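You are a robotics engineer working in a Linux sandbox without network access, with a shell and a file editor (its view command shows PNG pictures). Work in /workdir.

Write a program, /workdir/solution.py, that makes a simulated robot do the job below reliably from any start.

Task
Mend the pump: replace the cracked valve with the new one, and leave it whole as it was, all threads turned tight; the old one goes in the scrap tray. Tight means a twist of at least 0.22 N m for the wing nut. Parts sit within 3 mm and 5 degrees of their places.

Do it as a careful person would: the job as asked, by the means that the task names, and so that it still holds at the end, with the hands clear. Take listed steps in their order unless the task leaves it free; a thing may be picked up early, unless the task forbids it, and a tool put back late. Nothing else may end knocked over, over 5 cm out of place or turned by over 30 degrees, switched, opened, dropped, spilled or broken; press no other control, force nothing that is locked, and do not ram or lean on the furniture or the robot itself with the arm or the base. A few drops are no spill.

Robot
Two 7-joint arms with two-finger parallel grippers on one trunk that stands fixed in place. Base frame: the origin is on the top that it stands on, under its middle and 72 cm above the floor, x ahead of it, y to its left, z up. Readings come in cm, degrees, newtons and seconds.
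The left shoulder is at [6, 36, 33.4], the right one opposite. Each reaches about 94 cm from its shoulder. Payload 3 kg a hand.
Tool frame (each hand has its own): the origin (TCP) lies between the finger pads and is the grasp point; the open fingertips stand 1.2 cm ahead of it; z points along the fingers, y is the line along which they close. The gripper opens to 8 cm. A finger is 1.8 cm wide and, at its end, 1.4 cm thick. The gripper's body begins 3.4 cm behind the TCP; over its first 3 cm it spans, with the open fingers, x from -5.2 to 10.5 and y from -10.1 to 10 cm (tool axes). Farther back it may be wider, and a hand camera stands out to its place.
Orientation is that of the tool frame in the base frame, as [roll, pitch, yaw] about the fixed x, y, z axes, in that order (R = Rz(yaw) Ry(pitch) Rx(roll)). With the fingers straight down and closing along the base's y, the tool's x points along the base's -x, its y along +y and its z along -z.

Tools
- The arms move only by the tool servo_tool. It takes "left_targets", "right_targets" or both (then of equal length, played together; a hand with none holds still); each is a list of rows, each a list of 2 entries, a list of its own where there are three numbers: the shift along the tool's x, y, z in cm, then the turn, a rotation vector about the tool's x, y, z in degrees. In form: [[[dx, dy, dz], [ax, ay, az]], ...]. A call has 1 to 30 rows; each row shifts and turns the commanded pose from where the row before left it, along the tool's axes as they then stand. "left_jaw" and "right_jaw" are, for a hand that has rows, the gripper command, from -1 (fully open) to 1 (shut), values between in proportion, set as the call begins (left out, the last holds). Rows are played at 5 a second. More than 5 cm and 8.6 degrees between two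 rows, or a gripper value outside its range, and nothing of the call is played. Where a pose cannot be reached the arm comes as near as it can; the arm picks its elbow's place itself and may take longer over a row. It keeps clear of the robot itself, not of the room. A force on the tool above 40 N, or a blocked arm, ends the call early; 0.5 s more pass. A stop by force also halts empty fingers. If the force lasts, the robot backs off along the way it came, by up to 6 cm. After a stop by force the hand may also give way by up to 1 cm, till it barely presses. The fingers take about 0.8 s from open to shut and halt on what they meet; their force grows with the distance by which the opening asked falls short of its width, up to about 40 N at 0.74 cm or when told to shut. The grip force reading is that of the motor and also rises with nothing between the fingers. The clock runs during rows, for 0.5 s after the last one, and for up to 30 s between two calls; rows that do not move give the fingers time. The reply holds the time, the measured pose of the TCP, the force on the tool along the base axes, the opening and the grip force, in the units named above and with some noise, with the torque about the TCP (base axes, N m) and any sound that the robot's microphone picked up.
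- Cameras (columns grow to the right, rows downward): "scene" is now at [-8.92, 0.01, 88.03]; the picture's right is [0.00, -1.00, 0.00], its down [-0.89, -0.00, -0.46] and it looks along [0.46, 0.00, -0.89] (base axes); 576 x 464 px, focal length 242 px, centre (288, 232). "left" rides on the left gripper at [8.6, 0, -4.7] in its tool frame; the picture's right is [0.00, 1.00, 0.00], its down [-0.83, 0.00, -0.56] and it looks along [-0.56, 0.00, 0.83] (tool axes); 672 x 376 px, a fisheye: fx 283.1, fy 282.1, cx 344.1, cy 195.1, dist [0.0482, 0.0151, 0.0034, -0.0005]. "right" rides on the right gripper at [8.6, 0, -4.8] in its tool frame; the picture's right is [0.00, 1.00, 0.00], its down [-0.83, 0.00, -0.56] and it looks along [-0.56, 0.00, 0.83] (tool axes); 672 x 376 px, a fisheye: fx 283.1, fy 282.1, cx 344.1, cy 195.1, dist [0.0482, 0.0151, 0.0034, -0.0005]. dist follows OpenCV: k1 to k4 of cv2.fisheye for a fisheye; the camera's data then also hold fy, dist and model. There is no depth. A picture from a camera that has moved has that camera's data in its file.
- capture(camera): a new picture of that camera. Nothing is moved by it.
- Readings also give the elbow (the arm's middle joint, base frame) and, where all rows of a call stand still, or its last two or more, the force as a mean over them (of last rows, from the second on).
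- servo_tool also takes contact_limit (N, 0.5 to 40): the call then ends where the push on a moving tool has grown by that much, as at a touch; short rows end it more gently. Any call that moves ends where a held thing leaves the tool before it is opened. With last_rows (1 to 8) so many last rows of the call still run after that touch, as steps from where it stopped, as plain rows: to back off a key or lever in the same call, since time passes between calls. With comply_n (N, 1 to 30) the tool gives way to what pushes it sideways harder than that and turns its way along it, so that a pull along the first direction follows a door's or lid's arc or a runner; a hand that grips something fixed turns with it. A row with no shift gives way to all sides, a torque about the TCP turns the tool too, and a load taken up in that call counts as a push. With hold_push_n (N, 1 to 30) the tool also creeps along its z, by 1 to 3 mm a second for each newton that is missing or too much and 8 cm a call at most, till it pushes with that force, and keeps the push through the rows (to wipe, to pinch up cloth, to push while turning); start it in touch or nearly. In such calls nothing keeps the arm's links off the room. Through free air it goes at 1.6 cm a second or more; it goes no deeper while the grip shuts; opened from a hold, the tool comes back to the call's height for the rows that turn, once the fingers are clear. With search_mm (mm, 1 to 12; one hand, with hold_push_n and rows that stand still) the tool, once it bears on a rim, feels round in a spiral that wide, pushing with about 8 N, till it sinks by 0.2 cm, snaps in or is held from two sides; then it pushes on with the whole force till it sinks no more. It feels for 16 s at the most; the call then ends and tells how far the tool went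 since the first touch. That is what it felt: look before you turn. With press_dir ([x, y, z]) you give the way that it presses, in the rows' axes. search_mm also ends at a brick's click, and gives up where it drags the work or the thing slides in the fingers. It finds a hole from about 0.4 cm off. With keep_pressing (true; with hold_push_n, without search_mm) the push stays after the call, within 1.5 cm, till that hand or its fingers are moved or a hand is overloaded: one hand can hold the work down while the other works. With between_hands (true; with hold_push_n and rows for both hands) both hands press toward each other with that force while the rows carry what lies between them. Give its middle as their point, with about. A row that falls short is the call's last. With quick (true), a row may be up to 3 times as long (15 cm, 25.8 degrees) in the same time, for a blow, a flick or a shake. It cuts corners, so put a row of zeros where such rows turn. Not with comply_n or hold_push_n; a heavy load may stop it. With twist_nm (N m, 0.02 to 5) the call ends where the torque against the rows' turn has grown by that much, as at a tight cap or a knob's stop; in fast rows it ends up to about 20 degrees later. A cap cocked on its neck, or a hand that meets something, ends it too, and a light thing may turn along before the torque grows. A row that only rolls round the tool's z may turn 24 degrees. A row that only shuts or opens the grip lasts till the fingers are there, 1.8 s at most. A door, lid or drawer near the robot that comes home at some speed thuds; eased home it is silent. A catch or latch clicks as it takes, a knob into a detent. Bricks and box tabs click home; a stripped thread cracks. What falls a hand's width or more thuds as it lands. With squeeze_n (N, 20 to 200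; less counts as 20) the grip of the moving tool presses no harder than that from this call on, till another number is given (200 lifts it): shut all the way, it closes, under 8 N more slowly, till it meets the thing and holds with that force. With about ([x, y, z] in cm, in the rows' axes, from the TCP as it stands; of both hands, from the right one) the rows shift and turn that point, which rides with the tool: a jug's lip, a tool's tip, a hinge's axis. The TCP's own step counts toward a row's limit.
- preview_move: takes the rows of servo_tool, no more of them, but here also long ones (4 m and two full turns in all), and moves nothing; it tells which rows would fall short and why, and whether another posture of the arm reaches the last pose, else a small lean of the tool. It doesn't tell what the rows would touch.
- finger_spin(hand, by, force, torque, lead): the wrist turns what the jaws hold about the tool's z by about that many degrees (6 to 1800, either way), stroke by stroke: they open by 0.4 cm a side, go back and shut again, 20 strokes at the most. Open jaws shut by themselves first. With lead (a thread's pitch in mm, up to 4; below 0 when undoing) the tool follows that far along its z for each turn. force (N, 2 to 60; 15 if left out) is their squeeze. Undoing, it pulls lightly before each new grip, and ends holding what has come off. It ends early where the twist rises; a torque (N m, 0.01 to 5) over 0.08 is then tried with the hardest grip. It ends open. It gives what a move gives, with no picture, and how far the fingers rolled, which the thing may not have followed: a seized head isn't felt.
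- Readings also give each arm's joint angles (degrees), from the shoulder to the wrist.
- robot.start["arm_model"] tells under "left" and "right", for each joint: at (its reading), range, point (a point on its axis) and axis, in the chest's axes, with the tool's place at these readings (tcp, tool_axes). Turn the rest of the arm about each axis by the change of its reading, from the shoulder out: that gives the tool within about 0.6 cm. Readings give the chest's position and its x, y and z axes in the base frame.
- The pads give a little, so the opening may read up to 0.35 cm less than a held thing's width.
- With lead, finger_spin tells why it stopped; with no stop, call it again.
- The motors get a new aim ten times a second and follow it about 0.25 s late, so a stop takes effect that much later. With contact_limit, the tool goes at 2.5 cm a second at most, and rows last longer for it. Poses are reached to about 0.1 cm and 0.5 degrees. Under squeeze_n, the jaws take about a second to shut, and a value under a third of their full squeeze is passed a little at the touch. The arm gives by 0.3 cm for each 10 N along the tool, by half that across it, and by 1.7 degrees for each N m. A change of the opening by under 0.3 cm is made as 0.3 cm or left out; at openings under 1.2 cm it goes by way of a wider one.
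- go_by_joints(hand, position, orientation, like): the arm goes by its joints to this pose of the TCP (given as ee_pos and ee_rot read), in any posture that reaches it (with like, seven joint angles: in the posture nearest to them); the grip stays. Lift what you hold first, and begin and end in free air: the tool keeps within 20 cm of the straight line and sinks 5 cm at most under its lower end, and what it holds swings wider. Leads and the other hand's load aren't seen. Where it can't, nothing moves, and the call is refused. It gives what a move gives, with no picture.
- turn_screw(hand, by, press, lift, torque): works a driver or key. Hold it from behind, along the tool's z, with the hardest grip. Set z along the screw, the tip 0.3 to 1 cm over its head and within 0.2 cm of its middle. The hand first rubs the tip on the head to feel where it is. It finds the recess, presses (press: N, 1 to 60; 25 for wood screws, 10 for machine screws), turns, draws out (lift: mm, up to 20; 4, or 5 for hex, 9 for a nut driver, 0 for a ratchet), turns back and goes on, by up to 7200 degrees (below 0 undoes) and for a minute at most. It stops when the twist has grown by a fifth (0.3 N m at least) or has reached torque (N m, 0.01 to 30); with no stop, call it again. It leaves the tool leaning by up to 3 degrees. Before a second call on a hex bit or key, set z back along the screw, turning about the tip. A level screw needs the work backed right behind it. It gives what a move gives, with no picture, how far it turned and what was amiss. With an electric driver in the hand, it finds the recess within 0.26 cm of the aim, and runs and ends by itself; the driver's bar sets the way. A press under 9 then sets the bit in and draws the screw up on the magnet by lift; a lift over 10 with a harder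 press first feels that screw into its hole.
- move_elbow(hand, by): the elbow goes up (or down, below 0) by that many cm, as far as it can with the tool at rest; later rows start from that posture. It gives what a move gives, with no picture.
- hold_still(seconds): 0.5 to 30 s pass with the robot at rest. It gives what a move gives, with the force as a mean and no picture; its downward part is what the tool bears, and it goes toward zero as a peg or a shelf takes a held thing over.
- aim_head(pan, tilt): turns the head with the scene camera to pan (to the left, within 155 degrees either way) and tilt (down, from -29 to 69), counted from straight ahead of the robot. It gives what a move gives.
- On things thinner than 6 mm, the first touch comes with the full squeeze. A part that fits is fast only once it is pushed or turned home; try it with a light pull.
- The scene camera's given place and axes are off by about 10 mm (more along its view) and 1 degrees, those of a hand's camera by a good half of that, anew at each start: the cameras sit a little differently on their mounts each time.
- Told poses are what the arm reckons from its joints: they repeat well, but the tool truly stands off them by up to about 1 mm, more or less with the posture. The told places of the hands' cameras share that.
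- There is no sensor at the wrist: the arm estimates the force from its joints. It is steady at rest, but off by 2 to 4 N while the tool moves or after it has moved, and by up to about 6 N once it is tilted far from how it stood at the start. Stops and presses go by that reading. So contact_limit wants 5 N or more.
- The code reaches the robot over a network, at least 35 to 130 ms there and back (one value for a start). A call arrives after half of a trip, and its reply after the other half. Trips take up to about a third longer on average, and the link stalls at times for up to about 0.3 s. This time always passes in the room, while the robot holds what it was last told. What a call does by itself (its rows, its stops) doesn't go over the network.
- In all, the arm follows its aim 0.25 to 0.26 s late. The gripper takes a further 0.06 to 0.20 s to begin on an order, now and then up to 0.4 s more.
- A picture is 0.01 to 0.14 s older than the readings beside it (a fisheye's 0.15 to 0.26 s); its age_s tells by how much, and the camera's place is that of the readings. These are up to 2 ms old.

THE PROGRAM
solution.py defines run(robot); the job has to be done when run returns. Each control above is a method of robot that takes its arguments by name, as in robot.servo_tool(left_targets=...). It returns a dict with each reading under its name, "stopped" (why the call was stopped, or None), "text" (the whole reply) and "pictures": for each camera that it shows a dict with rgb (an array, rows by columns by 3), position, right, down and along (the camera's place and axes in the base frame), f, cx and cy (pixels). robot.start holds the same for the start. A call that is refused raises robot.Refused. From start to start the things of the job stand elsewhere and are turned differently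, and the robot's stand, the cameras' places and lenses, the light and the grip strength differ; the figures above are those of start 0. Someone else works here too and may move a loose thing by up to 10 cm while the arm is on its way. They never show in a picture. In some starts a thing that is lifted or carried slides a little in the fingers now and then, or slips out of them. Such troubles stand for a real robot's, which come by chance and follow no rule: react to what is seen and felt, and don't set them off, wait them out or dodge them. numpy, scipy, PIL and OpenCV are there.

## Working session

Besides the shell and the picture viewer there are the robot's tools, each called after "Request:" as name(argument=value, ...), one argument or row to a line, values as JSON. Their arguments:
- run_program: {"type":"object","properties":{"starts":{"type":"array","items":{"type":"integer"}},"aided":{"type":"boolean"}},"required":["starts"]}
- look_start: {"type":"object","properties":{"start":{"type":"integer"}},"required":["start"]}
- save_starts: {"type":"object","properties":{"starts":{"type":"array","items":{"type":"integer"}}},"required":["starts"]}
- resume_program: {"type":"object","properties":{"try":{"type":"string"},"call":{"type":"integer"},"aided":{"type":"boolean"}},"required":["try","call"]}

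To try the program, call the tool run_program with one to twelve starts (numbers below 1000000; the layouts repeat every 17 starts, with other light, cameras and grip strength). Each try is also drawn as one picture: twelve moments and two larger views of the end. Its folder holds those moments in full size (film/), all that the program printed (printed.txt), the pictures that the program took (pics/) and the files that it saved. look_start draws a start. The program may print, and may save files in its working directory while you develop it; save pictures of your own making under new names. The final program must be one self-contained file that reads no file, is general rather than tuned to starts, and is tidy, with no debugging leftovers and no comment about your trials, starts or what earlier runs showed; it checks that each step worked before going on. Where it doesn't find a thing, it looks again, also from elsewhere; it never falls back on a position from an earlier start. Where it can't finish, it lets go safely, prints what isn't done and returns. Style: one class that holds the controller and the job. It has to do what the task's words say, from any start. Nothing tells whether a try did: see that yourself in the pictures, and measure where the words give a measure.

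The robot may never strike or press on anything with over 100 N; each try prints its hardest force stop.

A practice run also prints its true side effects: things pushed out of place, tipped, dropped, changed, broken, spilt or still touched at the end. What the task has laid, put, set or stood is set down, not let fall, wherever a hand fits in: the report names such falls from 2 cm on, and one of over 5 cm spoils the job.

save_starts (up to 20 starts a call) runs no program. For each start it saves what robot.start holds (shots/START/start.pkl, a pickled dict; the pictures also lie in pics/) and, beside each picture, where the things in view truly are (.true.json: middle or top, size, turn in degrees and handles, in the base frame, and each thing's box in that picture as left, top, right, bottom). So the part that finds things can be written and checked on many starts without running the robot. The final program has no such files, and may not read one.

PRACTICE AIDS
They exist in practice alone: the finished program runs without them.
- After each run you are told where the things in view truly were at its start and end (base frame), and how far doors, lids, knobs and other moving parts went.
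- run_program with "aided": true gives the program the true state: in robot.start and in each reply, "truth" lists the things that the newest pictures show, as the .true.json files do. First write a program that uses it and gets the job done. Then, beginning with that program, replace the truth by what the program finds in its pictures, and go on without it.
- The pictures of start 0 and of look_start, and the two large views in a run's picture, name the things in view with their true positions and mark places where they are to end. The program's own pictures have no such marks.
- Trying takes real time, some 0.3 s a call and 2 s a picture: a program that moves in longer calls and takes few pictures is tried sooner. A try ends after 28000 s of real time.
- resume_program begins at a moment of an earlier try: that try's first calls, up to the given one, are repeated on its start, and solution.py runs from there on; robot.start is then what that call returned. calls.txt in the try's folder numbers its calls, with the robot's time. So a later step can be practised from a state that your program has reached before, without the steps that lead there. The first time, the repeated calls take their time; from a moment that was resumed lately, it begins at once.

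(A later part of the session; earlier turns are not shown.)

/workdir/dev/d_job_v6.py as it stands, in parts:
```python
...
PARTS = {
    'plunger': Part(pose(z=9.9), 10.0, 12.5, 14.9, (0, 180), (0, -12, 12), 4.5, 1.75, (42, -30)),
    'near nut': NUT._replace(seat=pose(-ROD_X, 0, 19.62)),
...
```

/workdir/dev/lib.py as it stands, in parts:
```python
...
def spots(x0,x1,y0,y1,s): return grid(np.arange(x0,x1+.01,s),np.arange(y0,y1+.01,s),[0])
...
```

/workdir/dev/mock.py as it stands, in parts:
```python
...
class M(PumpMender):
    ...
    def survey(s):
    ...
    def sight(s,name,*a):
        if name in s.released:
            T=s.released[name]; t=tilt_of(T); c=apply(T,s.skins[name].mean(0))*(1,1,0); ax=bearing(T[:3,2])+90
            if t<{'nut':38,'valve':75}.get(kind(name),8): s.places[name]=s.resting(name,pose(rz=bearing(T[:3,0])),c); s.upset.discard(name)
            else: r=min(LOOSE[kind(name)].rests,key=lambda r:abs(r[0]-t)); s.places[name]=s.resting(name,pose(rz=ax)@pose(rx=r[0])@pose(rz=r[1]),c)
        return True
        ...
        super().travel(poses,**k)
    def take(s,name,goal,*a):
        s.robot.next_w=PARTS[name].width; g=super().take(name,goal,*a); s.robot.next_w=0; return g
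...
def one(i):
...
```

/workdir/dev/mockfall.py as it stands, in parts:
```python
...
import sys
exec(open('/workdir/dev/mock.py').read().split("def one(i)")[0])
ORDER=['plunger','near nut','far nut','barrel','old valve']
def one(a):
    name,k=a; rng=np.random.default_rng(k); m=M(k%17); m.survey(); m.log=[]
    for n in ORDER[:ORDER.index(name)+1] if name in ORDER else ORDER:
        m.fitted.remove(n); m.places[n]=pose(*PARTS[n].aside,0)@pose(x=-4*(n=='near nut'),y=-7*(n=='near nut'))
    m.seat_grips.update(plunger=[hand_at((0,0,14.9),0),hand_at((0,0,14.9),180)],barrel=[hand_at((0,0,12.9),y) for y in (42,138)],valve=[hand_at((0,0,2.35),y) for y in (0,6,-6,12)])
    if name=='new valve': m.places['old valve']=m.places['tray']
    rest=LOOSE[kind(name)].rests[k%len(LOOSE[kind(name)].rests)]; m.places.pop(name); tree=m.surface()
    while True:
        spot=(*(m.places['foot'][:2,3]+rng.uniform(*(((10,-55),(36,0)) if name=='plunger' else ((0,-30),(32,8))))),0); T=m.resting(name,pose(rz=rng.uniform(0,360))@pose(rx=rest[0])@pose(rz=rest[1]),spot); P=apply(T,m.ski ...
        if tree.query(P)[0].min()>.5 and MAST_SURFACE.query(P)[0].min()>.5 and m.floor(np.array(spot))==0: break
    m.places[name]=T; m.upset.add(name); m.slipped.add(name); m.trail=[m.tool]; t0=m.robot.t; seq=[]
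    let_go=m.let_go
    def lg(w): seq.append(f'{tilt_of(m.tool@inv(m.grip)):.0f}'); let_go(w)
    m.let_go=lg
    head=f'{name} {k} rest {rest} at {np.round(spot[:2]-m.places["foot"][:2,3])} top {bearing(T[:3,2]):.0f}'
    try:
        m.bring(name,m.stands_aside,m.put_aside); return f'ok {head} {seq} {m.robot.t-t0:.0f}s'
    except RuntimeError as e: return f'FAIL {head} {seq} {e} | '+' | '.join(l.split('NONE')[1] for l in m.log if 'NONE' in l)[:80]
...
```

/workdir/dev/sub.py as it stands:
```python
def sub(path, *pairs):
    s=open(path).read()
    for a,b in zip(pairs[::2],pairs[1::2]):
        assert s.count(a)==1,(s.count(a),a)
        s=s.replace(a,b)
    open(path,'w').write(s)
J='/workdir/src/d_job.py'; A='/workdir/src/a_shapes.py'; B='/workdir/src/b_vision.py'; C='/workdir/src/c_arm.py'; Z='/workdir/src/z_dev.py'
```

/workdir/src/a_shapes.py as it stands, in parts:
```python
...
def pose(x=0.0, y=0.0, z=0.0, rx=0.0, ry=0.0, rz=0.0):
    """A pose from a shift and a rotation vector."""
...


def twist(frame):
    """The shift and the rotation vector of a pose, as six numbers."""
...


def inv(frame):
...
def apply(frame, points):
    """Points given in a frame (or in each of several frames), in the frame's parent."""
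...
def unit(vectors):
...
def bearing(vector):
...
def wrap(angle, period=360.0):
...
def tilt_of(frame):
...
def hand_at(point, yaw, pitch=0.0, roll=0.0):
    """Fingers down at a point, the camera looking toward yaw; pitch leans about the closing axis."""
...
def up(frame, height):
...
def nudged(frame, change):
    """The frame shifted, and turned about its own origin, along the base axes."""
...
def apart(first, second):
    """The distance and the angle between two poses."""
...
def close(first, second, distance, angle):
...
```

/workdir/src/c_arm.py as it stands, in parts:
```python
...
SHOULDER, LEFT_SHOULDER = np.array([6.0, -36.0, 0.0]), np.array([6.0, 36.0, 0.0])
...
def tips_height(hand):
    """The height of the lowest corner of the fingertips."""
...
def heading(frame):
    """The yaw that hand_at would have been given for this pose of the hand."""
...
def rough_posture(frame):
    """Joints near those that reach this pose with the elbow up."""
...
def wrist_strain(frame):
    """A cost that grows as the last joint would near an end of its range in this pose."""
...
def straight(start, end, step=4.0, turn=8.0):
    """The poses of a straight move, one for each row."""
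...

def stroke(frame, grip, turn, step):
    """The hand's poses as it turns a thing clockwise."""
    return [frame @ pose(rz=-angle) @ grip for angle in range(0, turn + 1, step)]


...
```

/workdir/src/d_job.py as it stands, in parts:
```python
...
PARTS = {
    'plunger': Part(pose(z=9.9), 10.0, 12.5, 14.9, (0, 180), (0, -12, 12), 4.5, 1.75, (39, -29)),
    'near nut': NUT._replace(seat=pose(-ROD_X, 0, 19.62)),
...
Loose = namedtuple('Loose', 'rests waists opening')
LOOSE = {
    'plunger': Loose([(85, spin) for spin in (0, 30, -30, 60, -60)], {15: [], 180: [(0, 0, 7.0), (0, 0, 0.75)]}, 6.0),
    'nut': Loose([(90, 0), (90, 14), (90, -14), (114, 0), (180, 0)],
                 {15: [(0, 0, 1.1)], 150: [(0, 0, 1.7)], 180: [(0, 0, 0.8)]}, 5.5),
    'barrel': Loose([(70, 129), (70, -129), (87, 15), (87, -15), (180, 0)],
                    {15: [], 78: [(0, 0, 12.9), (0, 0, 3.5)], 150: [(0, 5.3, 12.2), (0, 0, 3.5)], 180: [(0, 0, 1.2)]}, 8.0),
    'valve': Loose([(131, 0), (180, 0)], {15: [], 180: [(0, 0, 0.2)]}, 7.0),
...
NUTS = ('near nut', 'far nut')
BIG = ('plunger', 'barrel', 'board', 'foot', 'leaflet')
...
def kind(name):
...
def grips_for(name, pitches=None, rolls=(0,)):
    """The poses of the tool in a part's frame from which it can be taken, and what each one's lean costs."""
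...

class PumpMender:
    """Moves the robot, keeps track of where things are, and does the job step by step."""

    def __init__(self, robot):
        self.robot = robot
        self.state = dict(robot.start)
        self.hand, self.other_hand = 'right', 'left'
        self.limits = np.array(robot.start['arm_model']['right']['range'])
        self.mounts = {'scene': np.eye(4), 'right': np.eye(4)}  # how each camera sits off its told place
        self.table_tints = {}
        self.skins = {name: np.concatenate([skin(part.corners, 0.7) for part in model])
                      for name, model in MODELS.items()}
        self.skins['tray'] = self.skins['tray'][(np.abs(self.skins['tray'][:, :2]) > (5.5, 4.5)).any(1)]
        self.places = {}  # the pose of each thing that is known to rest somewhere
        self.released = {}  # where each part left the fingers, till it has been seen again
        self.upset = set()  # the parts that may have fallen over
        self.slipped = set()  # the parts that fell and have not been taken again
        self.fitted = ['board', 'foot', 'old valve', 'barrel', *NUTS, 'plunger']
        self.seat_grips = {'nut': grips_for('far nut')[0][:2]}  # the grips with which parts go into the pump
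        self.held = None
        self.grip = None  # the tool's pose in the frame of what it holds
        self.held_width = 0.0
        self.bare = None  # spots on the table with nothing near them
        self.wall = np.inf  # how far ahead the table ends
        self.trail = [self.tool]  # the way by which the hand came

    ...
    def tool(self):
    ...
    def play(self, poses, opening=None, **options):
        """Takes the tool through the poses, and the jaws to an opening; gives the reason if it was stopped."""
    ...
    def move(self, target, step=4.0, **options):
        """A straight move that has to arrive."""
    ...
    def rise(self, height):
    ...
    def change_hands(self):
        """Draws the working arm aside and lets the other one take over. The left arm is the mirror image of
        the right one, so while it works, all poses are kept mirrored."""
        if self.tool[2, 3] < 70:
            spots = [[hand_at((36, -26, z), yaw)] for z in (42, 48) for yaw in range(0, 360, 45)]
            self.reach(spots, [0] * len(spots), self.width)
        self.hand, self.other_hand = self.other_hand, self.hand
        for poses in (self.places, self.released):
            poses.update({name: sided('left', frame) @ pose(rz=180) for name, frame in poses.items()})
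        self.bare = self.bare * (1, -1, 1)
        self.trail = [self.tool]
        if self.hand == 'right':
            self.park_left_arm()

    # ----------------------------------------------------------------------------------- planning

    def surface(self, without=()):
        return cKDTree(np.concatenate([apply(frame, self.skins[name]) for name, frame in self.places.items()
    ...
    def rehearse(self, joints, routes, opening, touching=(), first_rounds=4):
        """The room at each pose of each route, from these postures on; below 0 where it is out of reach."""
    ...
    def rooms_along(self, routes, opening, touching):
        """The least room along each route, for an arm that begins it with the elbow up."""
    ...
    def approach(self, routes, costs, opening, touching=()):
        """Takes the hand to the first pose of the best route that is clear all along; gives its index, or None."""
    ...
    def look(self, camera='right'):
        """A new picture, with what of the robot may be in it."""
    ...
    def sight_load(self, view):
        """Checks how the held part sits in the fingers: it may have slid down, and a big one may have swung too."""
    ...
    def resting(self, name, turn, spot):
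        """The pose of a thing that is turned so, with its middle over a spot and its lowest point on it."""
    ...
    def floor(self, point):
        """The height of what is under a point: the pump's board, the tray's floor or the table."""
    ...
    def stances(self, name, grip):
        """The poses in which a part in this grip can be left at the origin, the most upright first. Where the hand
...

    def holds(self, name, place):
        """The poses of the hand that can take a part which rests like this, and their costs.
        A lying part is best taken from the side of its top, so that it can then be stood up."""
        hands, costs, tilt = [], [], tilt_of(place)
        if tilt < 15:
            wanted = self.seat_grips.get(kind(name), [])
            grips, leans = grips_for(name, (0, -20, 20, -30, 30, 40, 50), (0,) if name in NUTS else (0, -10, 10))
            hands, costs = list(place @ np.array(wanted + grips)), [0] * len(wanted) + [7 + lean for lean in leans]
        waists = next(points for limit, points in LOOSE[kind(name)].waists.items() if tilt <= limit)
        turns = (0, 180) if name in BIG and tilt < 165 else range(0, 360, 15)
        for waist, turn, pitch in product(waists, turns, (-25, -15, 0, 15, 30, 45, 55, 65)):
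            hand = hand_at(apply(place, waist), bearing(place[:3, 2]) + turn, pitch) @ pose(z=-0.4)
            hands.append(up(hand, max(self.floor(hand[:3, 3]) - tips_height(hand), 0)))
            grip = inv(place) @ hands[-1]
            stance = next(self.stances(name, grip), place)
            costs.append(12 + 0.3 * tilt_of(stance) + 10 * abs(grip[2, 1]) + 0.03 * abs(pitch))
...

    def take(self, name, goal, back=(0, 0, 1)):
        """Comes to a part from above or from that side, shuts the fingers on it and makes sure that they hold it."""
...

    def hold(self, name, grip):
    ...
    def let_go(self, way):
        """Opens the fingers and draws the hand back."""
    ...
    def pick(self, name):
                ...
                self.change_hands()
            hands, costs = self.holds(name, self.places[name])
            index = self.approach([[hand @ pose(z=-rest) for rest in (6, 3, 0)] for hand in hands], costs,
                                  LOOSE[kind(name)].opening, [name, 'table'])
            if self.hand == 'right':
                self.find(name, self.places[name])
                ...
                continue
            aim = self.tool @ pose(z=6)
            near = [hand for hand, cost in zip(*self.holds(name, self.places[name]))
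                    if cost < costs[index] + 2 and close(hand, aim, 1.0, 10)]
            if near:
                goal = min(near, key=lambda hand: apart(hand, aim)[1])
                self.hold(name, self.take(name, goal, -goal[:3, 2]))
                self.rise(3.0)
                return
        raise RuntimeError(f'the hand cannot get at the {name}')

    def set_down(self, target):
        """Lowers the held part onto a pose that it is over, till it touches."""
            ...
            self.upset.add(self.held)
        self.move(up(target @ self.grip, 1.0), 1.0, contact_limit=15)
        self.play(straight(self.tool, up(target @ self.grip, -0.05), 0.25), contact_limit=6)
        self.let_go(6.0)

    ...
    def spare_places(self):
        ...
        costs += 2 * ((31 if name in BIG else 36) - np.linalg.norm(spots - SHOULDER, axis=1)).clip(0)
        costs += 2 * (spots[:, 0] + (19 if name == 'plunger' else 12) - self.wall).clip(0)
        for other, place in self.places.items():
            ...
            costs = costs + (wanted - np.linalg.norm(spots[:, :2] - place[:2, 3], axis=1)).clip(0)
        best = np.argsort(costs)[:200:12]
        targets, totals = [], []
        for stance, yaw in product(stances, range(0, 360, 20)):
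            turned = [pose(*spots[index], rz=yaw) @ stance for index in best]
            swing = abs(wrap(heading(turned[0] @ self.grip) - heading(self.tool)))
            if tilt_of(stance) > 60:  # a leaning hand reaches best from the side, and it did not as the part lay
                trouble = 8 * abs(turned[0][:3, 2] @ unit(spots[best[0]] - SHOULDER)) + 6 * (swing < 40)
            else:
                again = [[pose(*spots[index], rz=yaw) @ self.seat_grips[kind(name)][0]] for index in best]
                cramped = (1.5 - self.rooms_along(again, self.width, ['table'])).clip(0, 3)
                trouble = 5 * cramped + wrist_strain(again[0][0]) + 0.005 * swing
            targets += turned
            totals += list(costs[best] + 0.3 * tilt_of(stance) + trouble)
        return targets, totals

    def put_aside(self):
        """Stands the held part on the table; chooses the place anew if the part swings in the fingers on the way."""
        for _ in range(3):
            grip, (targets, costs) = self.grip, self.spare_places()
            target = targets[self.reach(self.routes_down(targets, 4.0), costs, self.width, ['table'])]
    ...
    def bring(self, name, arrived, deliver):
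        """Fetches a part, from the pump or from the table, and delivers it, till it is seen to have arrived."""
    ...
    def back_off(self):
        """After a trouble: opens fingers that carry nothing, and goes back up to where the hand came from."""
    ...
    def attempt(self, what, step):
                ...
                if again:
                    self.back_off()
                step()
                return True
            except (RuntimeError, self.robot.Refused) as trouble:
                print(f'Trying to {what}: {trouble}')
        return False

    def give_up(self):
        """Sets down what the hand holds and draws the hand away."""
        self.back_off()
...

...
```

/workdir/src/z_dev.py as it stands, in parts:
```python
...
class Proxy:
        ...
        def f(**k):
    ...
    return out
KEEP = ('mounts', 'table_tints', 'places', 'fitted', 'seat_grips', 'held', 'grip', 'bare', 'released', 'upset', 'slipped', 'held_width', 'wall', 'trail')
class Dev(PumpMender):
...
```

```bash
cd /workdir; cp src/d_job.py dev/d_job_v7.py; cat > /tmp/e1.py <<'EOF'
exec(open('/workdir/dev/sub.py').read())
s=open(J).read()
a=s.index('    def holds(self, name, place):'); b=s.index('    def take(self, name, goal')
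s=s[:a]+'''    def tipping(self, place, hand):
        """The hand's poses as it tips the fallen barrel over its rim onto its foot, or from its head onto its back,
        which it does by swinging between the pads. There are none if the grip or the room does not allow it."""
        if tilt_of(place) > 150:
            axis, rim, turn, lean = -place[:3, 0], apply(place, (0, -3.08, 14.5)), 92, 30
        else:
            axis = unit(np.cross(place[:3, 2], (0, 0, 1)))
            rim, turn, lean = place[:3, 3] + 2.5 * np.cross(place[:3, 2], axis), tilt_of(place), 90
        turns = {angle: pose(*rim, *angle * axis) @ pose(*-rim) for angle in np.linspace(0, turn, 13)[1:]}
        room = self.surface(['barrel']).query(apply(turns[turn] @ place, self.skins['barrel'][::4]))[0].min()
        return [nudged(hand, np.r_[(change @ hand - hand)[:3, 3], min(angle, lean) * axis])
                for angle, change in turns.items() if room > 0.5 and abs(hand[:3, 1] @ axis) > 0.98]

    def holds(self, name, place):
        """The routes by which the hand can take a part that rests like this, and their costs. A lying part is best
        taken from the side of its top, so that it can then be stood up. The barrel is too heavy for that in most
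        grips: its routes go on to tip it where it lies, or else it is carried as it lies."""
        routes, costs, tilt = [], [], tilt_of(place)
        if tilt < 15:
            wanted = self.seat_grips.get(kind(name), [])
            grips, leans = grips_for(name, (0, -20, 20, -30, 30, 40, 50), (0,) if name in NUTS else (0, -10, 10))
            routes = [run_in(place @ grip) for grip in wanted + grips]
            costs = [0] * len(wanted) + [7 + lean for lean in leans]
        waists = next(points for limit, points in LOOSE[kind(name)].waists.items() if tilt <= limit)
        turns = (0, 180) if name in BIG and tilt < 165 else range(0, 360, 15)
        for waist, turn, pitch in product(waists, turns, (-25, -15, 0, 15, 30, 45, 55, 65)):
            hand = hand_at(apply(place, waist), bearing(place[:3, 2]) + turn, pitch) @ pose(z=-0.4)
            hand = up(hand, max(self.floor(hand[:3, 3]) - tips_height(hand), 0))
            grip = inv(place) @ hand
            if name == 'barrel' and (onward := self.tipping(place, hand)):
                routes.append(run_in(hand) + onward)
                costs.append(0.03 * abs(pitch) + 0.3 * abs(waist[2] - 12))
            if name != 'barrel' or waist == COLLAR or waist != SPOUT and abs(pitch) <= 15:
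                stance = next(self.stances(name, grip), place)
                routes.append(run_in(hand))
                costs.append(12 + 0.3 * tilt_of(stance) + 10 * abs(grip[2, 1]) + 0.03 * abs(pitch))
        return routes, costs

'''+s[b:]
open(J,'w').write(s)
sub(J,"""            hands, costs = self.holds(name, self.places[name])
            index = self.approach([[hand @ pose(z=-rest) for rest in (6, 3, 0)] for hand in hands], costs,
                                  LOOSE[kind(name)].opening, [name, 'table'])
""","""            routes, costs = self.holds(name, self.places[name])
            index = self.approach(routes, costs, LOOSE[kind(name)].opening, [name, 'table'])
""",
"""            aim = self.tool @ pose(z=6)
            near = [hand for hand, cost in zip(*self.holds(name, self.places[name]))
                    if cost < costs[index] + 2 and close(hand, aim, 1.0, 10)]
            if near:
                goal = min(near, key=lambda hand: apart(hand, aim)[1])
                self.hold(name, self.take(name, goal, -goal[:3, 2]))
                self.rise(3.0)
                return
""","""            near = [route for route, cost in zip(*self.holds(name, self.places[name]))
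                    if abs(cost - costs[index]) < 2 and close(route[0], self.tool, 1.0, 10)]
            if near:
                _, _, goal, *onward = min(near, key=lambda route: apart(route[0], self.tool)[1])
                self.hold(name, self.take(name, goal, -goal[:3, 2]))
                if onward:
                    self.play([part for ends in zip([self.tool, *onward], onward) for part in straight(*ends, turn=4)])
                    self.let_go(6.0)
                else:
                    self.rise(3.0)
                return
""",
"""        self.move(up(target @ self.grip, 1.0), 1.0, contact_limit=15)
        self.play(straight(self.tool, up(target @ self.grip, -0.05), 0.25), contact_limit=6)
""","""        goal = target @ self.grip
        if not self.play(straight(self.tool, up(goal, 1.0), 1.0), contact_limit=15):
            self.play(straight(self.tool, up(goal, -0.05), 0.25), contact_limit=6)
        if not close(self.tool, goal, 3.0, 10):
            raise RuntimeError(f'something is in the way of the {self.held}')
""",
"(19 if name == 'plunger' else 12)","12",
"4.5, 1.75, (39, -29))","4.5, 1.75, (42, -30))",
"""                again = [[pose(*spots[index], rz=yaw) @ self.seat_grips[kind(name)][0]] for index in best]
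                cramped = (1.5 - self.rooms_along(again, self.width, ['table'])).clip(0, 3)
""","""                again = [run_in(pose(*spots[index], rz=yaw) @ self.seat_grips[kind(name)][0]) for index in best]
                cramped = (1.5 - self.rooms_along(again, LOOSE[kind(name)].opening, ['table'])).clip(0, 3)
""",
"""        best = np.argsort(costs)[:200:12]
""","""        for other, place in self.parked:
            costs = costs + 2 * (other == name) * (np.linalg.norm(spots[:, :2] - place[:2, 3], axis=1) < 6)
        best = np.argsort(costs)[:200:12]
""",
"""            if self.hand == 'right':
                self.sight_load(self.look())
            if close(grip, self.grip, 2.0, 10):
                break
        self.set_down(target)
""","""            if self.hand == 'right' and (self.held != 'barrel' or tilt_of(target) < 60):
                self.sight_load(self.look())
            if close(grip, self.grip, 2.0, 10):
                break
        self.parked.append((self.held, target))
        self.set_down(target)
""",
"        self.upset = set()  #","        self.parked = []  # which part was put aside where; a new place is preferred the next time\n        self.upset = set()  #",
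"""{15: [], 78: [(0, 0, 12.9), (0, 0, 3.5)], 150: [(0, 5.3, 12.2), (0, 0, 3.5)], 180: [(0, 0, 1.2)]}, 8.0),""",
"""{15: [], 78: [COLLAR, (0, 0, 3.5)], 150: [SPOUT, (0, 0, 3.5)], 180: [(0, 0, 1.2)]}, 8.0),""",
"LOOSE = {\n","COLLAR, SPOUT = (0, 0, 12.9), (0, 5.3, 12.2)\nLOOSE = {\n",
'''        self.back_off()
        if self.held:
            self.put_aside()
''','''        self.back_off()
        if self.held:
            with suppress(RuntimeError, self.robot.Refused):
                self.put_aside()
        if self.held:
            self.play(straight(self.tool, up(self.tool, 1 - self.tool[2, 3]), 1.0), contact_limit=10)
            self.let_go(8.0)
''',
'"""Sets down what the hand holds and draws the hand away."""','"""Sets down what the hand holds, in a free place or else right here, and draws the hand away."""')
sub(C,"def stroke(",'''def run_in(goal):
    """The hand's poses as it comes to a grip along its fingers."""
    return [goal @ pose(z=-rest) for rest in (6, 3, 0)]


def stroke(''')
sub(Z,"'held_width', 'wall', 'trail')","'held_width', 'wall', 'trail', 'parked')")
sub('/workdir/dev/mock.py',"    def take(s,name,goal,*a):","""    def tipping(s,place,hand):
        r=super().tipping(place,hand); s.tip_from=place; return r
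    def release(s):
        if inspect.stack(0)[2].function=='pick' or inspect.stack(0)[3].function=='pick':
            P=s.tip_from; s.tipped=True
            if tilt_of(P)>150: rim=apply(P,(0,-3.08,14.5)); s.grip=inv(pose(*rim,*-92*P[:3,0])@pose(*-rim)@P)@s.tool
        return super().release()
    def take(s,name,goal,*a):""",
"            else: r=min(LOOSE[kind(name)].rests,key=lambda r:abs(r[0]-t)); s.places","            elif t>170: s.places[name]=T\n            else: r=min(LOOSE[kind(name)].rests,key=lambda r:abs(r[0]-t)+.01*abs(wrap(r[1]-np.degrees(np.arctan2(T[2,0],T[2,1]))))); s.places")
sub('/workdir/dev/mockfall.py',"def lg(w): seq.append(f'{tilt_of(m.tool@inv(m.grip)):.0f}'); let_go(w)","def lg(w): n=m.held; m.tipped=False; let_go(w); seq.append('T'*m.tipped+f'{tilt_of(m.released[n]):.0f}')")
EOF
python /tmp/e1.py; export OMP_NUM_THREADS=1; time python dev/mockfall.py barrel 30 2>&1 | cut -c1-170
```

```text
ok barrel 0 rest (70, 129) at [ 20. -20.] top -75 ['0'] 41s
ok barrel 1 rest (70, -129) at [ 30. -18.] top 62 ['0'] 19s
FAIL barrel 2 rest (87, 15) at [14. -5.] top 62 ['87', '87', '87', '87', '87'] the barrel does not stay where it is put |  best room -0.7 |  best room -0.7 |  best room -
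FAIL barrel 3 rest (87, -15) at [ 19. -26.] top 66 ['87', '87', '87', '87', '87'] the barrel does not stay where it is put | 
FAIL barrel 4 rest (180, 0) at [ 30. -11.] top -99 ['180', '180', '180', '180', '180'] the barrel does not stay where it is put | 
ok barrel 5 rest (70, 129) at [26.  1.] top 96 ['70', '70', '0'] 53s
ok barrel 6 rest (70, -129) at [  4. -28.] top -144 ['70', '0'] 39s
FAIL barrel 7 rest (87, 15) at [20.  4.] top -171 ['87', '87', '87', '87', '87'] the barrel does not stay where it is put |  best room -0.7 |  best room -0.7 |  best room
FAIL barrel 8 rest (87, -15) at [25.  3.] top 51 ['87', '87', '87', '87', '87'] the barrel does not stay where it is put | 
FAIL barrel 9 rest (180, 0) at [25. -3.] top -120 ['180', 'T88'] the hand cannot get at the barrel |  best room -0.7 |  best room -0.7 |  best room 0.6
ok barrel 10 rest (70, 129) at [ 31. -22.] top -152 ['0'] 44s
ok barrel 11 rest (70, -129) at [25. -5.] top 94 ['0'] 16s
FAIL barrel 12 rest (87, 15) at [  6. -17.] top -7 [] the hand cannot get at the barrel |  best room -1.3 |  best room -1.3 |  best room -0.8
FAIL barrel 13 rest (87, -15) at [ 20. -30.] top -122 ['87', '87', '87', '87', '87'] the barrel does not stay where it is put | 
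FAIL barrel 14 rest (180, 0) at [28. -6.] top 107 ['180', '180', '180', '180', '180'] the barrel does not stay where it is put | 
ok barrel 15 rest (70, 129) at [ 23. -17.] top 75 ['0'] 16s
ok barrel 16 rest (70, -129) at [11. -6.] top -82 ['0'] 23s
FAIL barrel 17 rest (87, 15) at [ 27. -24.] top 111 ['0', '87', '87', '87'] the barrel does not stay where it is put |  best room -0.7 |  best room -0.7 |  best room -0.7
FAIL barrel 18 rest (87, -15) at [ 29. -25.] top 45 ['87', '87', '87', '87', '87'] the barrel does not stay where it is put | 
FAIL barrel 19 rest (180, 0) at [  2. -18.] top 169 ['180', '180', '180', '180', '180'] the barrel does not stay where it is put | 
ok barrel 20 rest (70, 129) at [ 17. -14.] top -64 ['0'] 26s
ok barrel 21 rest (70, -129) at [ 22. -23.] top 152 ['0'] 26s
FAIL barrel 22 rest (87, 15) at [18. -7.] top -72 [] the hand cannot get at the barrel |  best room -1.3 |  best room -1.3 |  best room 0.6
FAIL barrel 23 rest (87, -15) at [22. -6.] top -44 [] the hand cannot get at the barrel |  best room -0.7 |  best room -0.7 |  best room -0.7
FAIL barrel 24 rest (180, 0) at [ 11. -15.] top 117 ['180', '180', '180', '180', '180'] the barrel does not stay where it is put | 
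ok barrel 25 rest (70, 129) at [  5. -30.] top -12 ['0'] 21s
ok barrel 26 rest (70, -129) at [ 16. -21.] top -66 ['0'] 21s
FAIL barrel 27 rest (87, 15) at [28.  4.] top 19 ['87', '87', '87', '87', '87'] the barrel does not stay where it is put |  best room -0.7 |  best room -0.7 |  best room 
FAIL barrel 28 rest (87, -15) at [27.  4.] top -174 [] the hand cannot get at the barrel |  best room -0.7 |  best room -0.7 |  best room -0.7
FAIL barrel 29 rest (180, 0) at [ 13. -16.] top -82 ['180', '180', '180', '180', '180'] the barrel does not stay where it is put | 
real	3m53.777s
user	7m2.223s
sys	0m7.113s
```

```bash
cd /workdir; cat > /tmp/t.py <<'EOF'
import sys
exec(open('/workdir/dev/mock.py').read().split("def one(i)")[0])
m=M(1); m.survey(); m.fitted=['board','foot','old valve']
for n in ('plunger',*NUTS): m.places.pop(n)
for rest in ((87,15),(180,0),(70,129)):
  for yaw in range(0,360,45):
    T=m.resting('barrel',pose(rz=yaw)@pose(rx=rest[0])@pose(rz=rest[1]),(40,-8,0)); m.places['barrel']=T
    R,C=m.holds('barrel',T); k=[i for i,r in enumerate(R) if len(r)>3]
    rooms=m.rehearse(np.array([rough_posture(R[i][0]) for i in k]),[R[i] for i in k],8.0,['barrel','table'],25)
    b=rooms.min(1).argmax(); g=inv(T)@R[k[b]][2]
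    print(rest,'top %.0f'%bearing(T[:3,2] if rest[0]<150 else -T[:3,1]),len(k),'reach',(rooms.min(1)>-9).sum(),g[:3,3].round(),'tilt %.0f->%.0f'%(180-tilt_of(R[k[b]][2]),180-tilt_of(R[k[b]][-1])),rooms[b].round(1))
EOF
python /tmp/t.py
```

```text
Traceback (most recent call last):
  File "/tmp/t.py", line 9, in <module>
    rooms=m.rehearse(np.array([rough_posture(R[i][0]) for i in k]),[R[i] for i in k],8.0,['barrel','table'],25)
  File "<string>", line 784, in rehearse
ValueError: max() iterable argument is empty
```

```bash
cd /workdir; cat > /tmp/t2.py <<'EOF'
import sys
exec(open('/workdir/dev/mock.py').read().split("def one(i)")[0])
m=M(1); m.survey(); print(list(m.places))
T=m.resting('barrel',pose(rx=87)@pose(rz=15),(40,-8,0)); m.places['barrel']=T
hand=hand_at(apply(T,SPOUT),bearing(T[:3,2]),0); axis=unit(np.cross(T[:3,2],(0,0,1))); print(hand[:3,1]@axis, len(m.tipping(T,hand)), len(m.holds('barrel',T)[0]))
EOF
python /tmp/t2.py; grep -n "def tipping" -A14 src/d_job.py | tail -6
```

```text
['board', 'foot', 'old valve', 'barrel', 'near nut', 'far nut', 'plunger', 'leaflet', 'new valve', 'tray']
-0.9999999999989987 0 6
596-        room = self.surface(['barrel']).query(apply(turns[turn] @ place, self.skins['barrel'][::4]))[0].min()
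597-        return [nudged(hand, np.r_[(change @ hand - hand)[:3, 3], min(angle, lean) * axis])
598-                for angle, change in turns.items() if room > 0.5 and abs(hand[:3, 1] @ axis) > 0.98]
599-
600-    def holds(self, name, place):
601-        """The routes by which the hand can take a part that rests like this, and their costs. A lying part is best
```

```bash
cd /workdir; cat >> /tmp/t2.py <<'EOF'
rim=T[:3,3]+2.5*np.cross(T[:3,2],axis); E=pose(*rim,*tilt_of(T)*axis)@pose(*-rim)@T; print(twist(E),twist(T))
for n in m.places: print(n,cKDTree(apply(m.places[n],m.skins[n])).query(apply(E,m.skins['barrel'][::4]))[0].min().round(1),end='; ')
print(m.surface(['barrel']).query(apply(E,m.skins['barrel'][::4]))[0].min())
EOF
python /tmp/t2.py | tail -2; sed -n 586,596p src/d_job.py
```

```text
[40.2  4.4  0.2  0.  -0.  15. ] [ 40.2   2.    2.7  86.5 -11.4  12. ]
board 19.2; foot 20.7; old valve 22.6; barrel 0.0; near nut 21.0; far nut 27.0; plunger 21.5; leaflet 0.3; new valve 18.3; tray 30.9; 0.3077049680417871

    def tipping(self, place, hand):
        """The hand's poses as it tips the fallen barrel over its rim onto its foot, or from its head onto its back,
        which it does by swinging between the pads. There are none if the grip or the room does not allow it."""
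        if tilt_of(place) > 150:
            axis, rim, turn, lean = -place[:3, 0], apply(place, (0, -3.08, 14.5)), 92, 30
        else:
            axis = unit(np.cross(place[:3, 2], (0, 0, 1)))
            rim, turn, lean = place[:3, 3] + 2.5 * np.cross(place[:3, 2], axis), tilt_of(place), 90
        turns = {angle: pose(*rim, *angle * axis) @ pose(*-rim) for angle in np.linspace(0, turn, 13)[1:]}
        room = self.surface(['barrel']).query(apply(turns[turn] @ place, self.skins['barrel'][::4]))[0].min()
```

```bash
cd /workdir; sed -i "s/for n in ('plunger',\*NUTS)/for n in ('plunger','leaflet','new valve',*NUTS)/" /tmp/t.py; python /tmp/t.py
```

```text
(87, 15) top -90 32 reach 5 [ 0.  6. 12.] tilt 25->62 [4.  3.1 0.3 1.1 2.1 3.4 4.  4.  4.  4.  4.  4.  4.  4.  4. ]
(87, 15) top -45 32 reach 9 [ 0.  6. 12.] tilt 25->62 [ 2.9  3.1  0.3  1.1  2.1  3.4  4.   4.   4.   4.   4.   4.   4.   2.2 -0.9]
(87, 15) top -0 32 reach 10 [ 0.  6. 12.] tilt 15->72 [1.2 2.  0.  1.  2.3 3.6 4.  4.  4.  4.  3.7 2.5 1.4 0.9 1.6]
(87, 15) top 45 32 reach 0 [ 0.  6. 12.] tilt 25->112 [-9. -9. -9. -9. -9. -9. -9. -9. -9. -9. -9. -9. -9. -9. -9.]
(87, 15) top 90 32 reach 18 [ 0.  6. 13.] tilt 55->32 [4.  4.  1.6 1.4 1.4 1.6 1.8 3.  4.  4.  4.  4.  4.  3.3 2.6]
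(87, 15) top 135 32 reach 4 [0. 0. 4.] tilt 65->22 [-1.6 -2.9 -3.2 -2.4 -2.7 -2.6 -2.  -1.  -0.2  0.7  1.3  1.1  0.2 -1.1 -2.5]
(87, 15) top 180 32 reach 0 [ 0.  6. 12.] tilt 25->112 [-9. -9. -9. -9. -9. -9. -9. -9. -9. -9. -9. -9. -9. -9. -9.]
(87, 15) top -135 32 reach 0 [ 0.  6. 12.] tilt 25->112 [-9. -9. -9. -9. -9. -9. -9. -9. -9. -9. -9. -9. -9. -9. -9.]
(180, 0) top 90 16 reach 7 [0. 0. 1.] tilt 0->30 [4.  4.  1.8 2.2 2.8 4.  4.  4.  4.  4.  4.  4.  4.  4.  2.8]
(180, 0) top 135 16 reach 11 [0. 0. 1.] tilt 0->30 [4.  4.  1.8 2.2 2.8 4.  4.  4.  4.  4.  4.  4.  4.  3.2 2.4]
(180, 0) top 180 16 reach 10 [0. 0. 1.] tilt 0->30 [4.  4.  1.8 2.2 2.8 4.  4.  4.  4.  4.  4.  4.  4.  4.  2.8]
(180, 0) top -135 16 reach 3 [-0.  0.  1.] tilt 45->15 [-2.4 -0.9  0.6 -0.3 -0.7 -0.1  0.1 -0.2  0.4  1.6  2.5  3.7  4.   4.   4. ]
(180, 0) top -90 16 reach 13 [0. 0. 1.] tilt 15->15 [4.  4.  1.4 1.4 2.  2.2 2.7 3.1 3.9 4.  4.  4.  4.  4.  3.6]
(180, 0) top -45 16 reach 8 [-0.  0.  1.] tilt 55->25 [ 4.   3.5  0.5 -0.3 -1.7 -1.2 -0.9 -1.4 -0.6  0.3  1.2  0.4 -0.3 -0.8 -1.2]
(180, 0) top -0 16 reach 3 [0. 0. 1.] tilt 65->35 [ 4.   3.4  0.4 -0.4 -2.1 -2.3 -1.9 -2.6 -1.7 -1.5 -2.8 -4.  -5.  -5.7 -6.2]
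(180, 0) top 45 16 reach 4 [0. 0. 1.] tilt 15->15 [ 4.   4.   1.4  1.4  2.   2.2  2.   0.8 -0.4 -1.4 -2.4 -3.2 -3.9 -4.4 -4.7]
(70, 129) top -90 32 reach 11 [ 0. -0. 13.] tilt 25->45 [ 4.   2.4  0.1 -0.  -0.6 -0.4  0.7  2.   3.5  4.   4.   4.   4.   4.   4. ]
(70, 129) top -45 32 reach 14 [ 0. -0. 13.] tilt 25->45 [ 1.3  2.2  0.1 -0.  -0.6 -0.4  0.7  2.   3.5  4.   4.   4.   4.   4.   4. ]
(70, 129) top -0 32 reach 15 [ 0. -0. 13.] tilt 15->55 [ 0.6  1.4 -0.2 -0.8 -1.2 -0.3  1.   2.5  4.   4.   4.   4.   4.   4.   4. ]
(70, 129) top 45 32 reach 1 [ 0. -0.  4.] tilt 65->5 [-2.4 -2.9 -3.  -3.4 -3.3 -2.5 -2.3 -2.5 -2.5 -2.3 -1.5 -0.9 -0.2  0.3  0.7]
(70, 129) top 90 32 reach 22 [ 0. -0. 13.] tilt 65->5 [4.  4.  1.5 1.2 0.8 0.8 0.2 0.1 1.  1.9 2.5 3.5 4.  4.  4. ]
(70, 129) top 135 32 reach 8 [ 0. -0. 13.] tilt 65->5 [1.4 2.9 1.5 1.2 0.8 0.8 0.2 0.1 1.  1.9 2.5 3.5 3.5 2.1 0.7]
(70, 129) top 180 32 reach 2 [ 0. -0. 13.] tilt 65->5 [ 4.   4.   1.5  1.2  0.8  0.8  0.2  0.1  1.   1.9  2.5  0.4 -1.7 -3.8 -5.7]
(70, 129) top -135 32 reach 3 [ 0. -0.  4.] tilt 30->40 [-2.1 -2.4 -2.1 -2.5 -2.6 -1.7 -0.9 -0.1  0.7  1.2  0.3 -1.4 -3.4 -5.2 -6.9]
```

```bash
cd /workdir; cat > /tmp/e1.py <<'EOF'
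exec(open('/workdir/dev/sub.py').read())
s=open(J).read()
a=s.index('    def tipping(self, place, hand):'); b=s.index('    def holds(self, name, place):')
s=s[:a]+s[b:]
open(J,'w').write(s)
sub(J,"class PumpMender:",'''def tipping(place, hand):
    """The hand's poses as it tips the fallen barrel over its rim: from its head onto its back, or from its back onto
    its foot. The hand turns along only over the dead point; for the rest, the barrel swings between the pads."""
    if tilt_of(place) > 150:
        axis, rim, turn, dead = -place[:3, 0], apply(place, (0, -3.08, 14.5)), 92, (0, 30)
    else:
        axis = unit(np.cross(place[:3, 2], (0, 0, 1)))
        rim, turn, dead = place[:3, 3] + 2.5 * np.cross(place[:3, 2], axis), tilt_of(place), (15, 62)
    return [nudged(hand, np.r_[apply(pose(*rim, *angle * axis), hand[:3, 3] - rim) - hand[:3, 3],
                               (np.clip(angle, *dead) - dead[0]) * axis]) for angle in np.linspace(0, turn, 13)[1:]]


class PumpMender:''',
"""            if name == 'barrel' and (onward := self.tipping(place, hand)):
                routes.append(run_in(hand) + onward)
                costs.append(0.03 * abs(pitch) + 0.3 * abs(waist[2] - 12))
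            if name != 'barrel' or waist == COLLAR or waist != SPOUT and abs(pitch) <= 15:
""","""            if waist == SPOUT or waist == FOOT and abs(grip[0, 1]) > 0.98:
                routes.append(run_in(hand) + tipping(place, hand))
                costs.append(0.05 * (360 - tilt_of(hand) - tilt_of(routes[-1][-1])))
            if name != 'barrel' or waist == COLLAR or waist != SPOUT and abs(pitch) <= 15:
""",
"180: [(0, 0, 1.2)]}, 8.0),","180: [FOOT]}, 8.0),",
"COLLAR, SPOUT = (0, 0, 12.9), (0, 5.3, 12.2)\n","COLLAR, SPOUT, FOOT = (0, 0, 12.9), (0, 5.3, 12.2), (0, 0, 1.2)  # of the barrel\n",
"""            if tilt_of(stance) > 60:  # a leaning hand reaches best from the side, and it did not as the part lay
                trouble = 8 * abs(turned[0][:3, 2] @ unit(spots[best[0]] - SHOULDER)) + 6 * (swing < 40)
            else:
                again = [run_in(pose(*spots[index], rz=yaw) @ self.seat_grips[kind(name)][0]) for index in best]
                cramped = (1.5 - self.rooms_along(again, LOOSE[kind(name)].opening, ['table'])).clip(0, 3)
                trouble = 5 * cramped + wrist_strain(again[0][0]) + 0.005 * swing
""","""            if tilt_of(stance) < 60:
                again = run_in(self.seat_grips[kind(name)][0])
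            else:
                again = [route for route in self.holds(name, stance)[0] if len(route) > 3]
""")
s=open(J).read()
a=s.index("        targets, totals = [], []\n"); b=s.index("        return targets, totals")
s=s[:a]+'''        targets, totals = [], []
        for stance in stances:
            again = [run_in(self.seat_grips[kind(name)][0])]
            if tilt_of(stance) > 60:
                routes, prices = self.holds(name, stance)
                again = [routes[index] for index in np.argsort(prices)[:4] if len(routes[index]) > 3]
            for yaw in range(0, 360, 20):
                places = [pose(*spots[index], rz=yaw) for index in best]
                swing = abs(wrap(heading(places[0] @ stance @ self.grip) - heading(self.tool)))
                if again:
                    rooms = [self.rooms_along([place @ route for place in places], LOOSE[kind(name)].opening, ['table'])
                             for route in again]
                    trouble = 5 * (1.5 - np.max(rooms, 0)).clip(0, 3) + wrist_strain(places[0] @ again[0][0])
                else:  # a leaning hand reaches best from the side, and it did not as the part lay
                    trouble = 8 * abs((places[0] @ stance)[:3, 2] @ unit(spots[best[0]] - SHOULDER)) + 6 * (swing < 40)
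                targets += [place @ stance for place in places]
                totals += list(costs[best] + 0.3 * tilt_of(stance) + trouble + 0.005 * swing)
'''+s[b:]
open(J,'w').write(s)
s=open('/workdir/dev/mock.py').read()
a=s.index("    def tipping(s,place,hand):"); b=s.index("    def take(s,name,goal,*a):")
s=s[:a]+"""    def hold(s,name,grip):
        s.tip_from=s.places[name]; super().hold(name,grip)
    def release(s):
        if 'pick' in [f.function for f in inspect.stack(0)[1:4]]:
            P=s.tip_from; s.tipped=True
            if tilt_of(P)>150: rim,ax,t=apply(P,(0,-3.08,14.5)),-P[:3,0],92
            else: ax=unit(np.cross(P[:3,2],(0,0,1))); rim,t=P[:3,3]+2.5*np.cross(P[:3,2],ax),tilt_of(P)
            s.grip=inv(pose(*rim,*t*ax)@pose(*-rim)@P)@s.tool
        return super().release()
"""+s[b:]
open('/workdir/dev/mock.py','w').write(s)
sub('/workdir/dev/mockfall.py',"        m.bring(name,m.stands_aside,m.put_aside); return","""        try: m.bring(name,m.stands_aside,m.put_aside)
        except RuntimeError: seq.append('!'); m.back_off(); m.bring(name,m.stands_aside,m.put_aside)
        return""")
EOF
python /tmp/e1.py; export OMP_NUM_THREADS=1; python /tmp/t.py 2>&1 | head -16; time python dev/mockfall.py barrel 2 3 4 7 8 9 12 13 14 17 18 19 22 23 24 27 28 29 2>&1 | cut -c1-170
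```

```text
(87, 15) top -90 16 reach 5 [ 0.  6. 12.] tilt 25->22 [4.  3.1 0.3 1.2 1.8 3.  4.  4.  4.  4.  4.  4.  4.  4.  4. ]
(87, 15) top -45 16 reach 10 [ 0.  6. 12.] tilt 25->22 [2.9 3.1 0.3 1.2 1.8 3.  4.  4.  4.  4.  4.  4.  4.  4.  4. ]
(87, 15) top -0 16 reach 6 [ 0.  6. 12.] tilt 0->47 [ 4.   2.3 -0.5  1.   2.3  3.6  4.   4.   4.   4.   3.9  2.8  2.   1.5  1.1]
(87, 15) top 45 16 reach 0 [ 0.  6. 12.] tilt 25->72 [-9. -9. -9. -9. -9. -9. -9. -9. -9. -9. -9. -9. -9. -9. -9.]
(87, 15) top 90 16 reach 13 [ 0.  6. 12.] tilt 45->2 [4.  4.  1.4 1.5 1.2 1.3 1.4 2.5 3.8 4.  4.  4.  4.  4.  4. ]
(87, 15) top 135 16 reach 4 [ 0.  5. 13.] tilt 65->18 [ 1.8  4.   1.6  1.2  0.7 -0.2 -0.   0.4  1.7  3.   2.4  0.6 -0.6 -1.9 -3. ]
(87, 15) top 180 16 reach 0 [ 0.  6. 12.] tilt 25->72 [-9. -9. -9. -9. -9. -9. -9. -9. -9. -9. -9. -9. -9. -9. -9.]
(87, 15) top -135 16 reach 3 [ 0.  6. 12.] tilt 25->22 [ 4.   3.1  0.3  1.2  1.8  3.   4.   4.   4.   2.4  0.  -1.9 -3.2 -4.4 -5.6]
(180, 0) top 90 16 reach 7 [0. 0. 1.] tilt 0->30 [4.  4.  1.8 2.2 2.8 4.  4.  4.  4.  4.  4.  4.  4.  4.  2.8]
(180, 0) top 135 16 reach 11 [0. 0. 1.] tilt 0->30 [4.  4.  1.8 2.2 2.8 4.  4.  4.  4.  4.  4.  4.  4.  3.2 2.4]
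(180, 0) top 180 16 reach 10 [0. 0. 1.] tilt 0->30 [4.  4.  1.8 2.2 2.8 4.  4.  4.  4.  4.  4.  4.  4.  4.  2.8]
(180, 0) top -135 16 reach 3 [-0.  0.  1.] tilt 45->15 [-2.4 -0.9  0.6 -0.3 -0.7 -0.1  0.1 -0.2  0.4  1.6  2.5  3.7  4.   4.   4. ]
(180, 0) top -90 16 reach 13 [0. 0. 1.] tilt 15->15 [4.  4.  1.4 1.4 2.  2.2 2.7 3.1 3.9 4.  4.  4.  4.  4.  3.6]
(180, 0) top -45 16 reach 8 [-0.  0.  1.] tilt 55->25 [ 4.   3.5  0.5 -0.3 -1.7 -1.2 -0.9 -1.4 -0.6  0.3  1.2  0.4 -0.3 -0.8 -1.2]
(180, 0) top -0 16 reach 3 [0. 0. 1.] tilt 65->35 [ 4.   3.4  0.4 -0.4 -2.1 -2.3 -1.9 -2.6 -1.7 -1.5 -2.8 -4.  -5.  -5.7 -6.2]
(180, 0) top 45 16 reach 4 [0. 0. 1.] tilt 15->15 [ 4.   4.   1.4  1.4  2.   2.2  2.   0.8 -0.4 -1.4 -2.4 -3.2 -3.9 -4.4 -4.7]
ok barrel 2 rest (87, 15) at [14. -5.] top 62 ['87', 'T0'] 36s
ok barrel 3 rest (87, -15) at [ 19. -26.] top 66 ['87', '87', '!'] 47s
FAIL barrel 4 rest (180, 0) at [ 30. -11.] top -99 ['180', 'T88', '!'] the hand cannot get at the barrel |  best room -1.3 |  best room -1.3 |  best room -0.7 |  best roo
ok barrel 7 rest (87, 15) at [20.  4.] top -171 ['87', 'T0'] 30s
ok barrel 8 rest (87, -15) at [25.  3.] top 51 ['87', 'T0'] 36s
FAIL barrel 9 rest (180, 0) at [25. -3.] top -120 ['180', '180', '180', '180', '180', '!', '180', '180', '180', '180', '180'] the barrel does not stay where it is put | 
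ok barrel 12 rest (87, 15) at [  6. -17.] top -7 ['T0', '0'] 58s
ok barrel 13 rest (87, -15) at [ 20. -30.] top -122 ['T0'] 26s
ok barrel 14 rest (180, 0) at [28. -6.] top 107 ['T88', '87', 'T0'] 57s
ok barrel 17 rest (87, 15) at [ 27. -24.] top 111 ['0', 'T0'] 36s
ok barrel 18 rest (87, -15) at [ 29. -25.] top 45 ['87', '87', '!'] 66s
ok barrel 19 rest (180, 0) at [  2. -18.] top 169 ['T88', 'T0'] 25s
FAIL barrel 22 rest (87, 15) at [18. -7.] top -72 ['!'] the hand cannot get at the barrel |  best room -1.3 |  best room -1.3 |  best room 0.6 |  best room -1.3 |  best r
FAIL barrel 23 rest (87, -15) at [22. -6.] top -44 ['!'] the hand cannot get at the barrel |  best room -0.7 |  best room -0.7 |  best room -0.7 |  best room -0.7 |  best
ok barrel 24 rest (180, 0) at [ 11. -15.] top 117 ['T88', 'T0'] 31s
ok barrel 27 rest (87, 15) at [28.  4.] top 19 ['T0', '0'] 35s
FAIL barrel 28 rest (87, -15) at [27.  4.] top -174 ['!'] the hand cannot get at the barrel |  best room -0.7 |  best room -0.7 |  best room -0.7 |  best room -0.7 |  bes
ok barrel 29 rest (180, 0) at [ 13. -16.] top -82 ['180', 'T88', 'T0'] 58s
real	4m9.257s
user	7m47.557s
sys	0m6.632s
```

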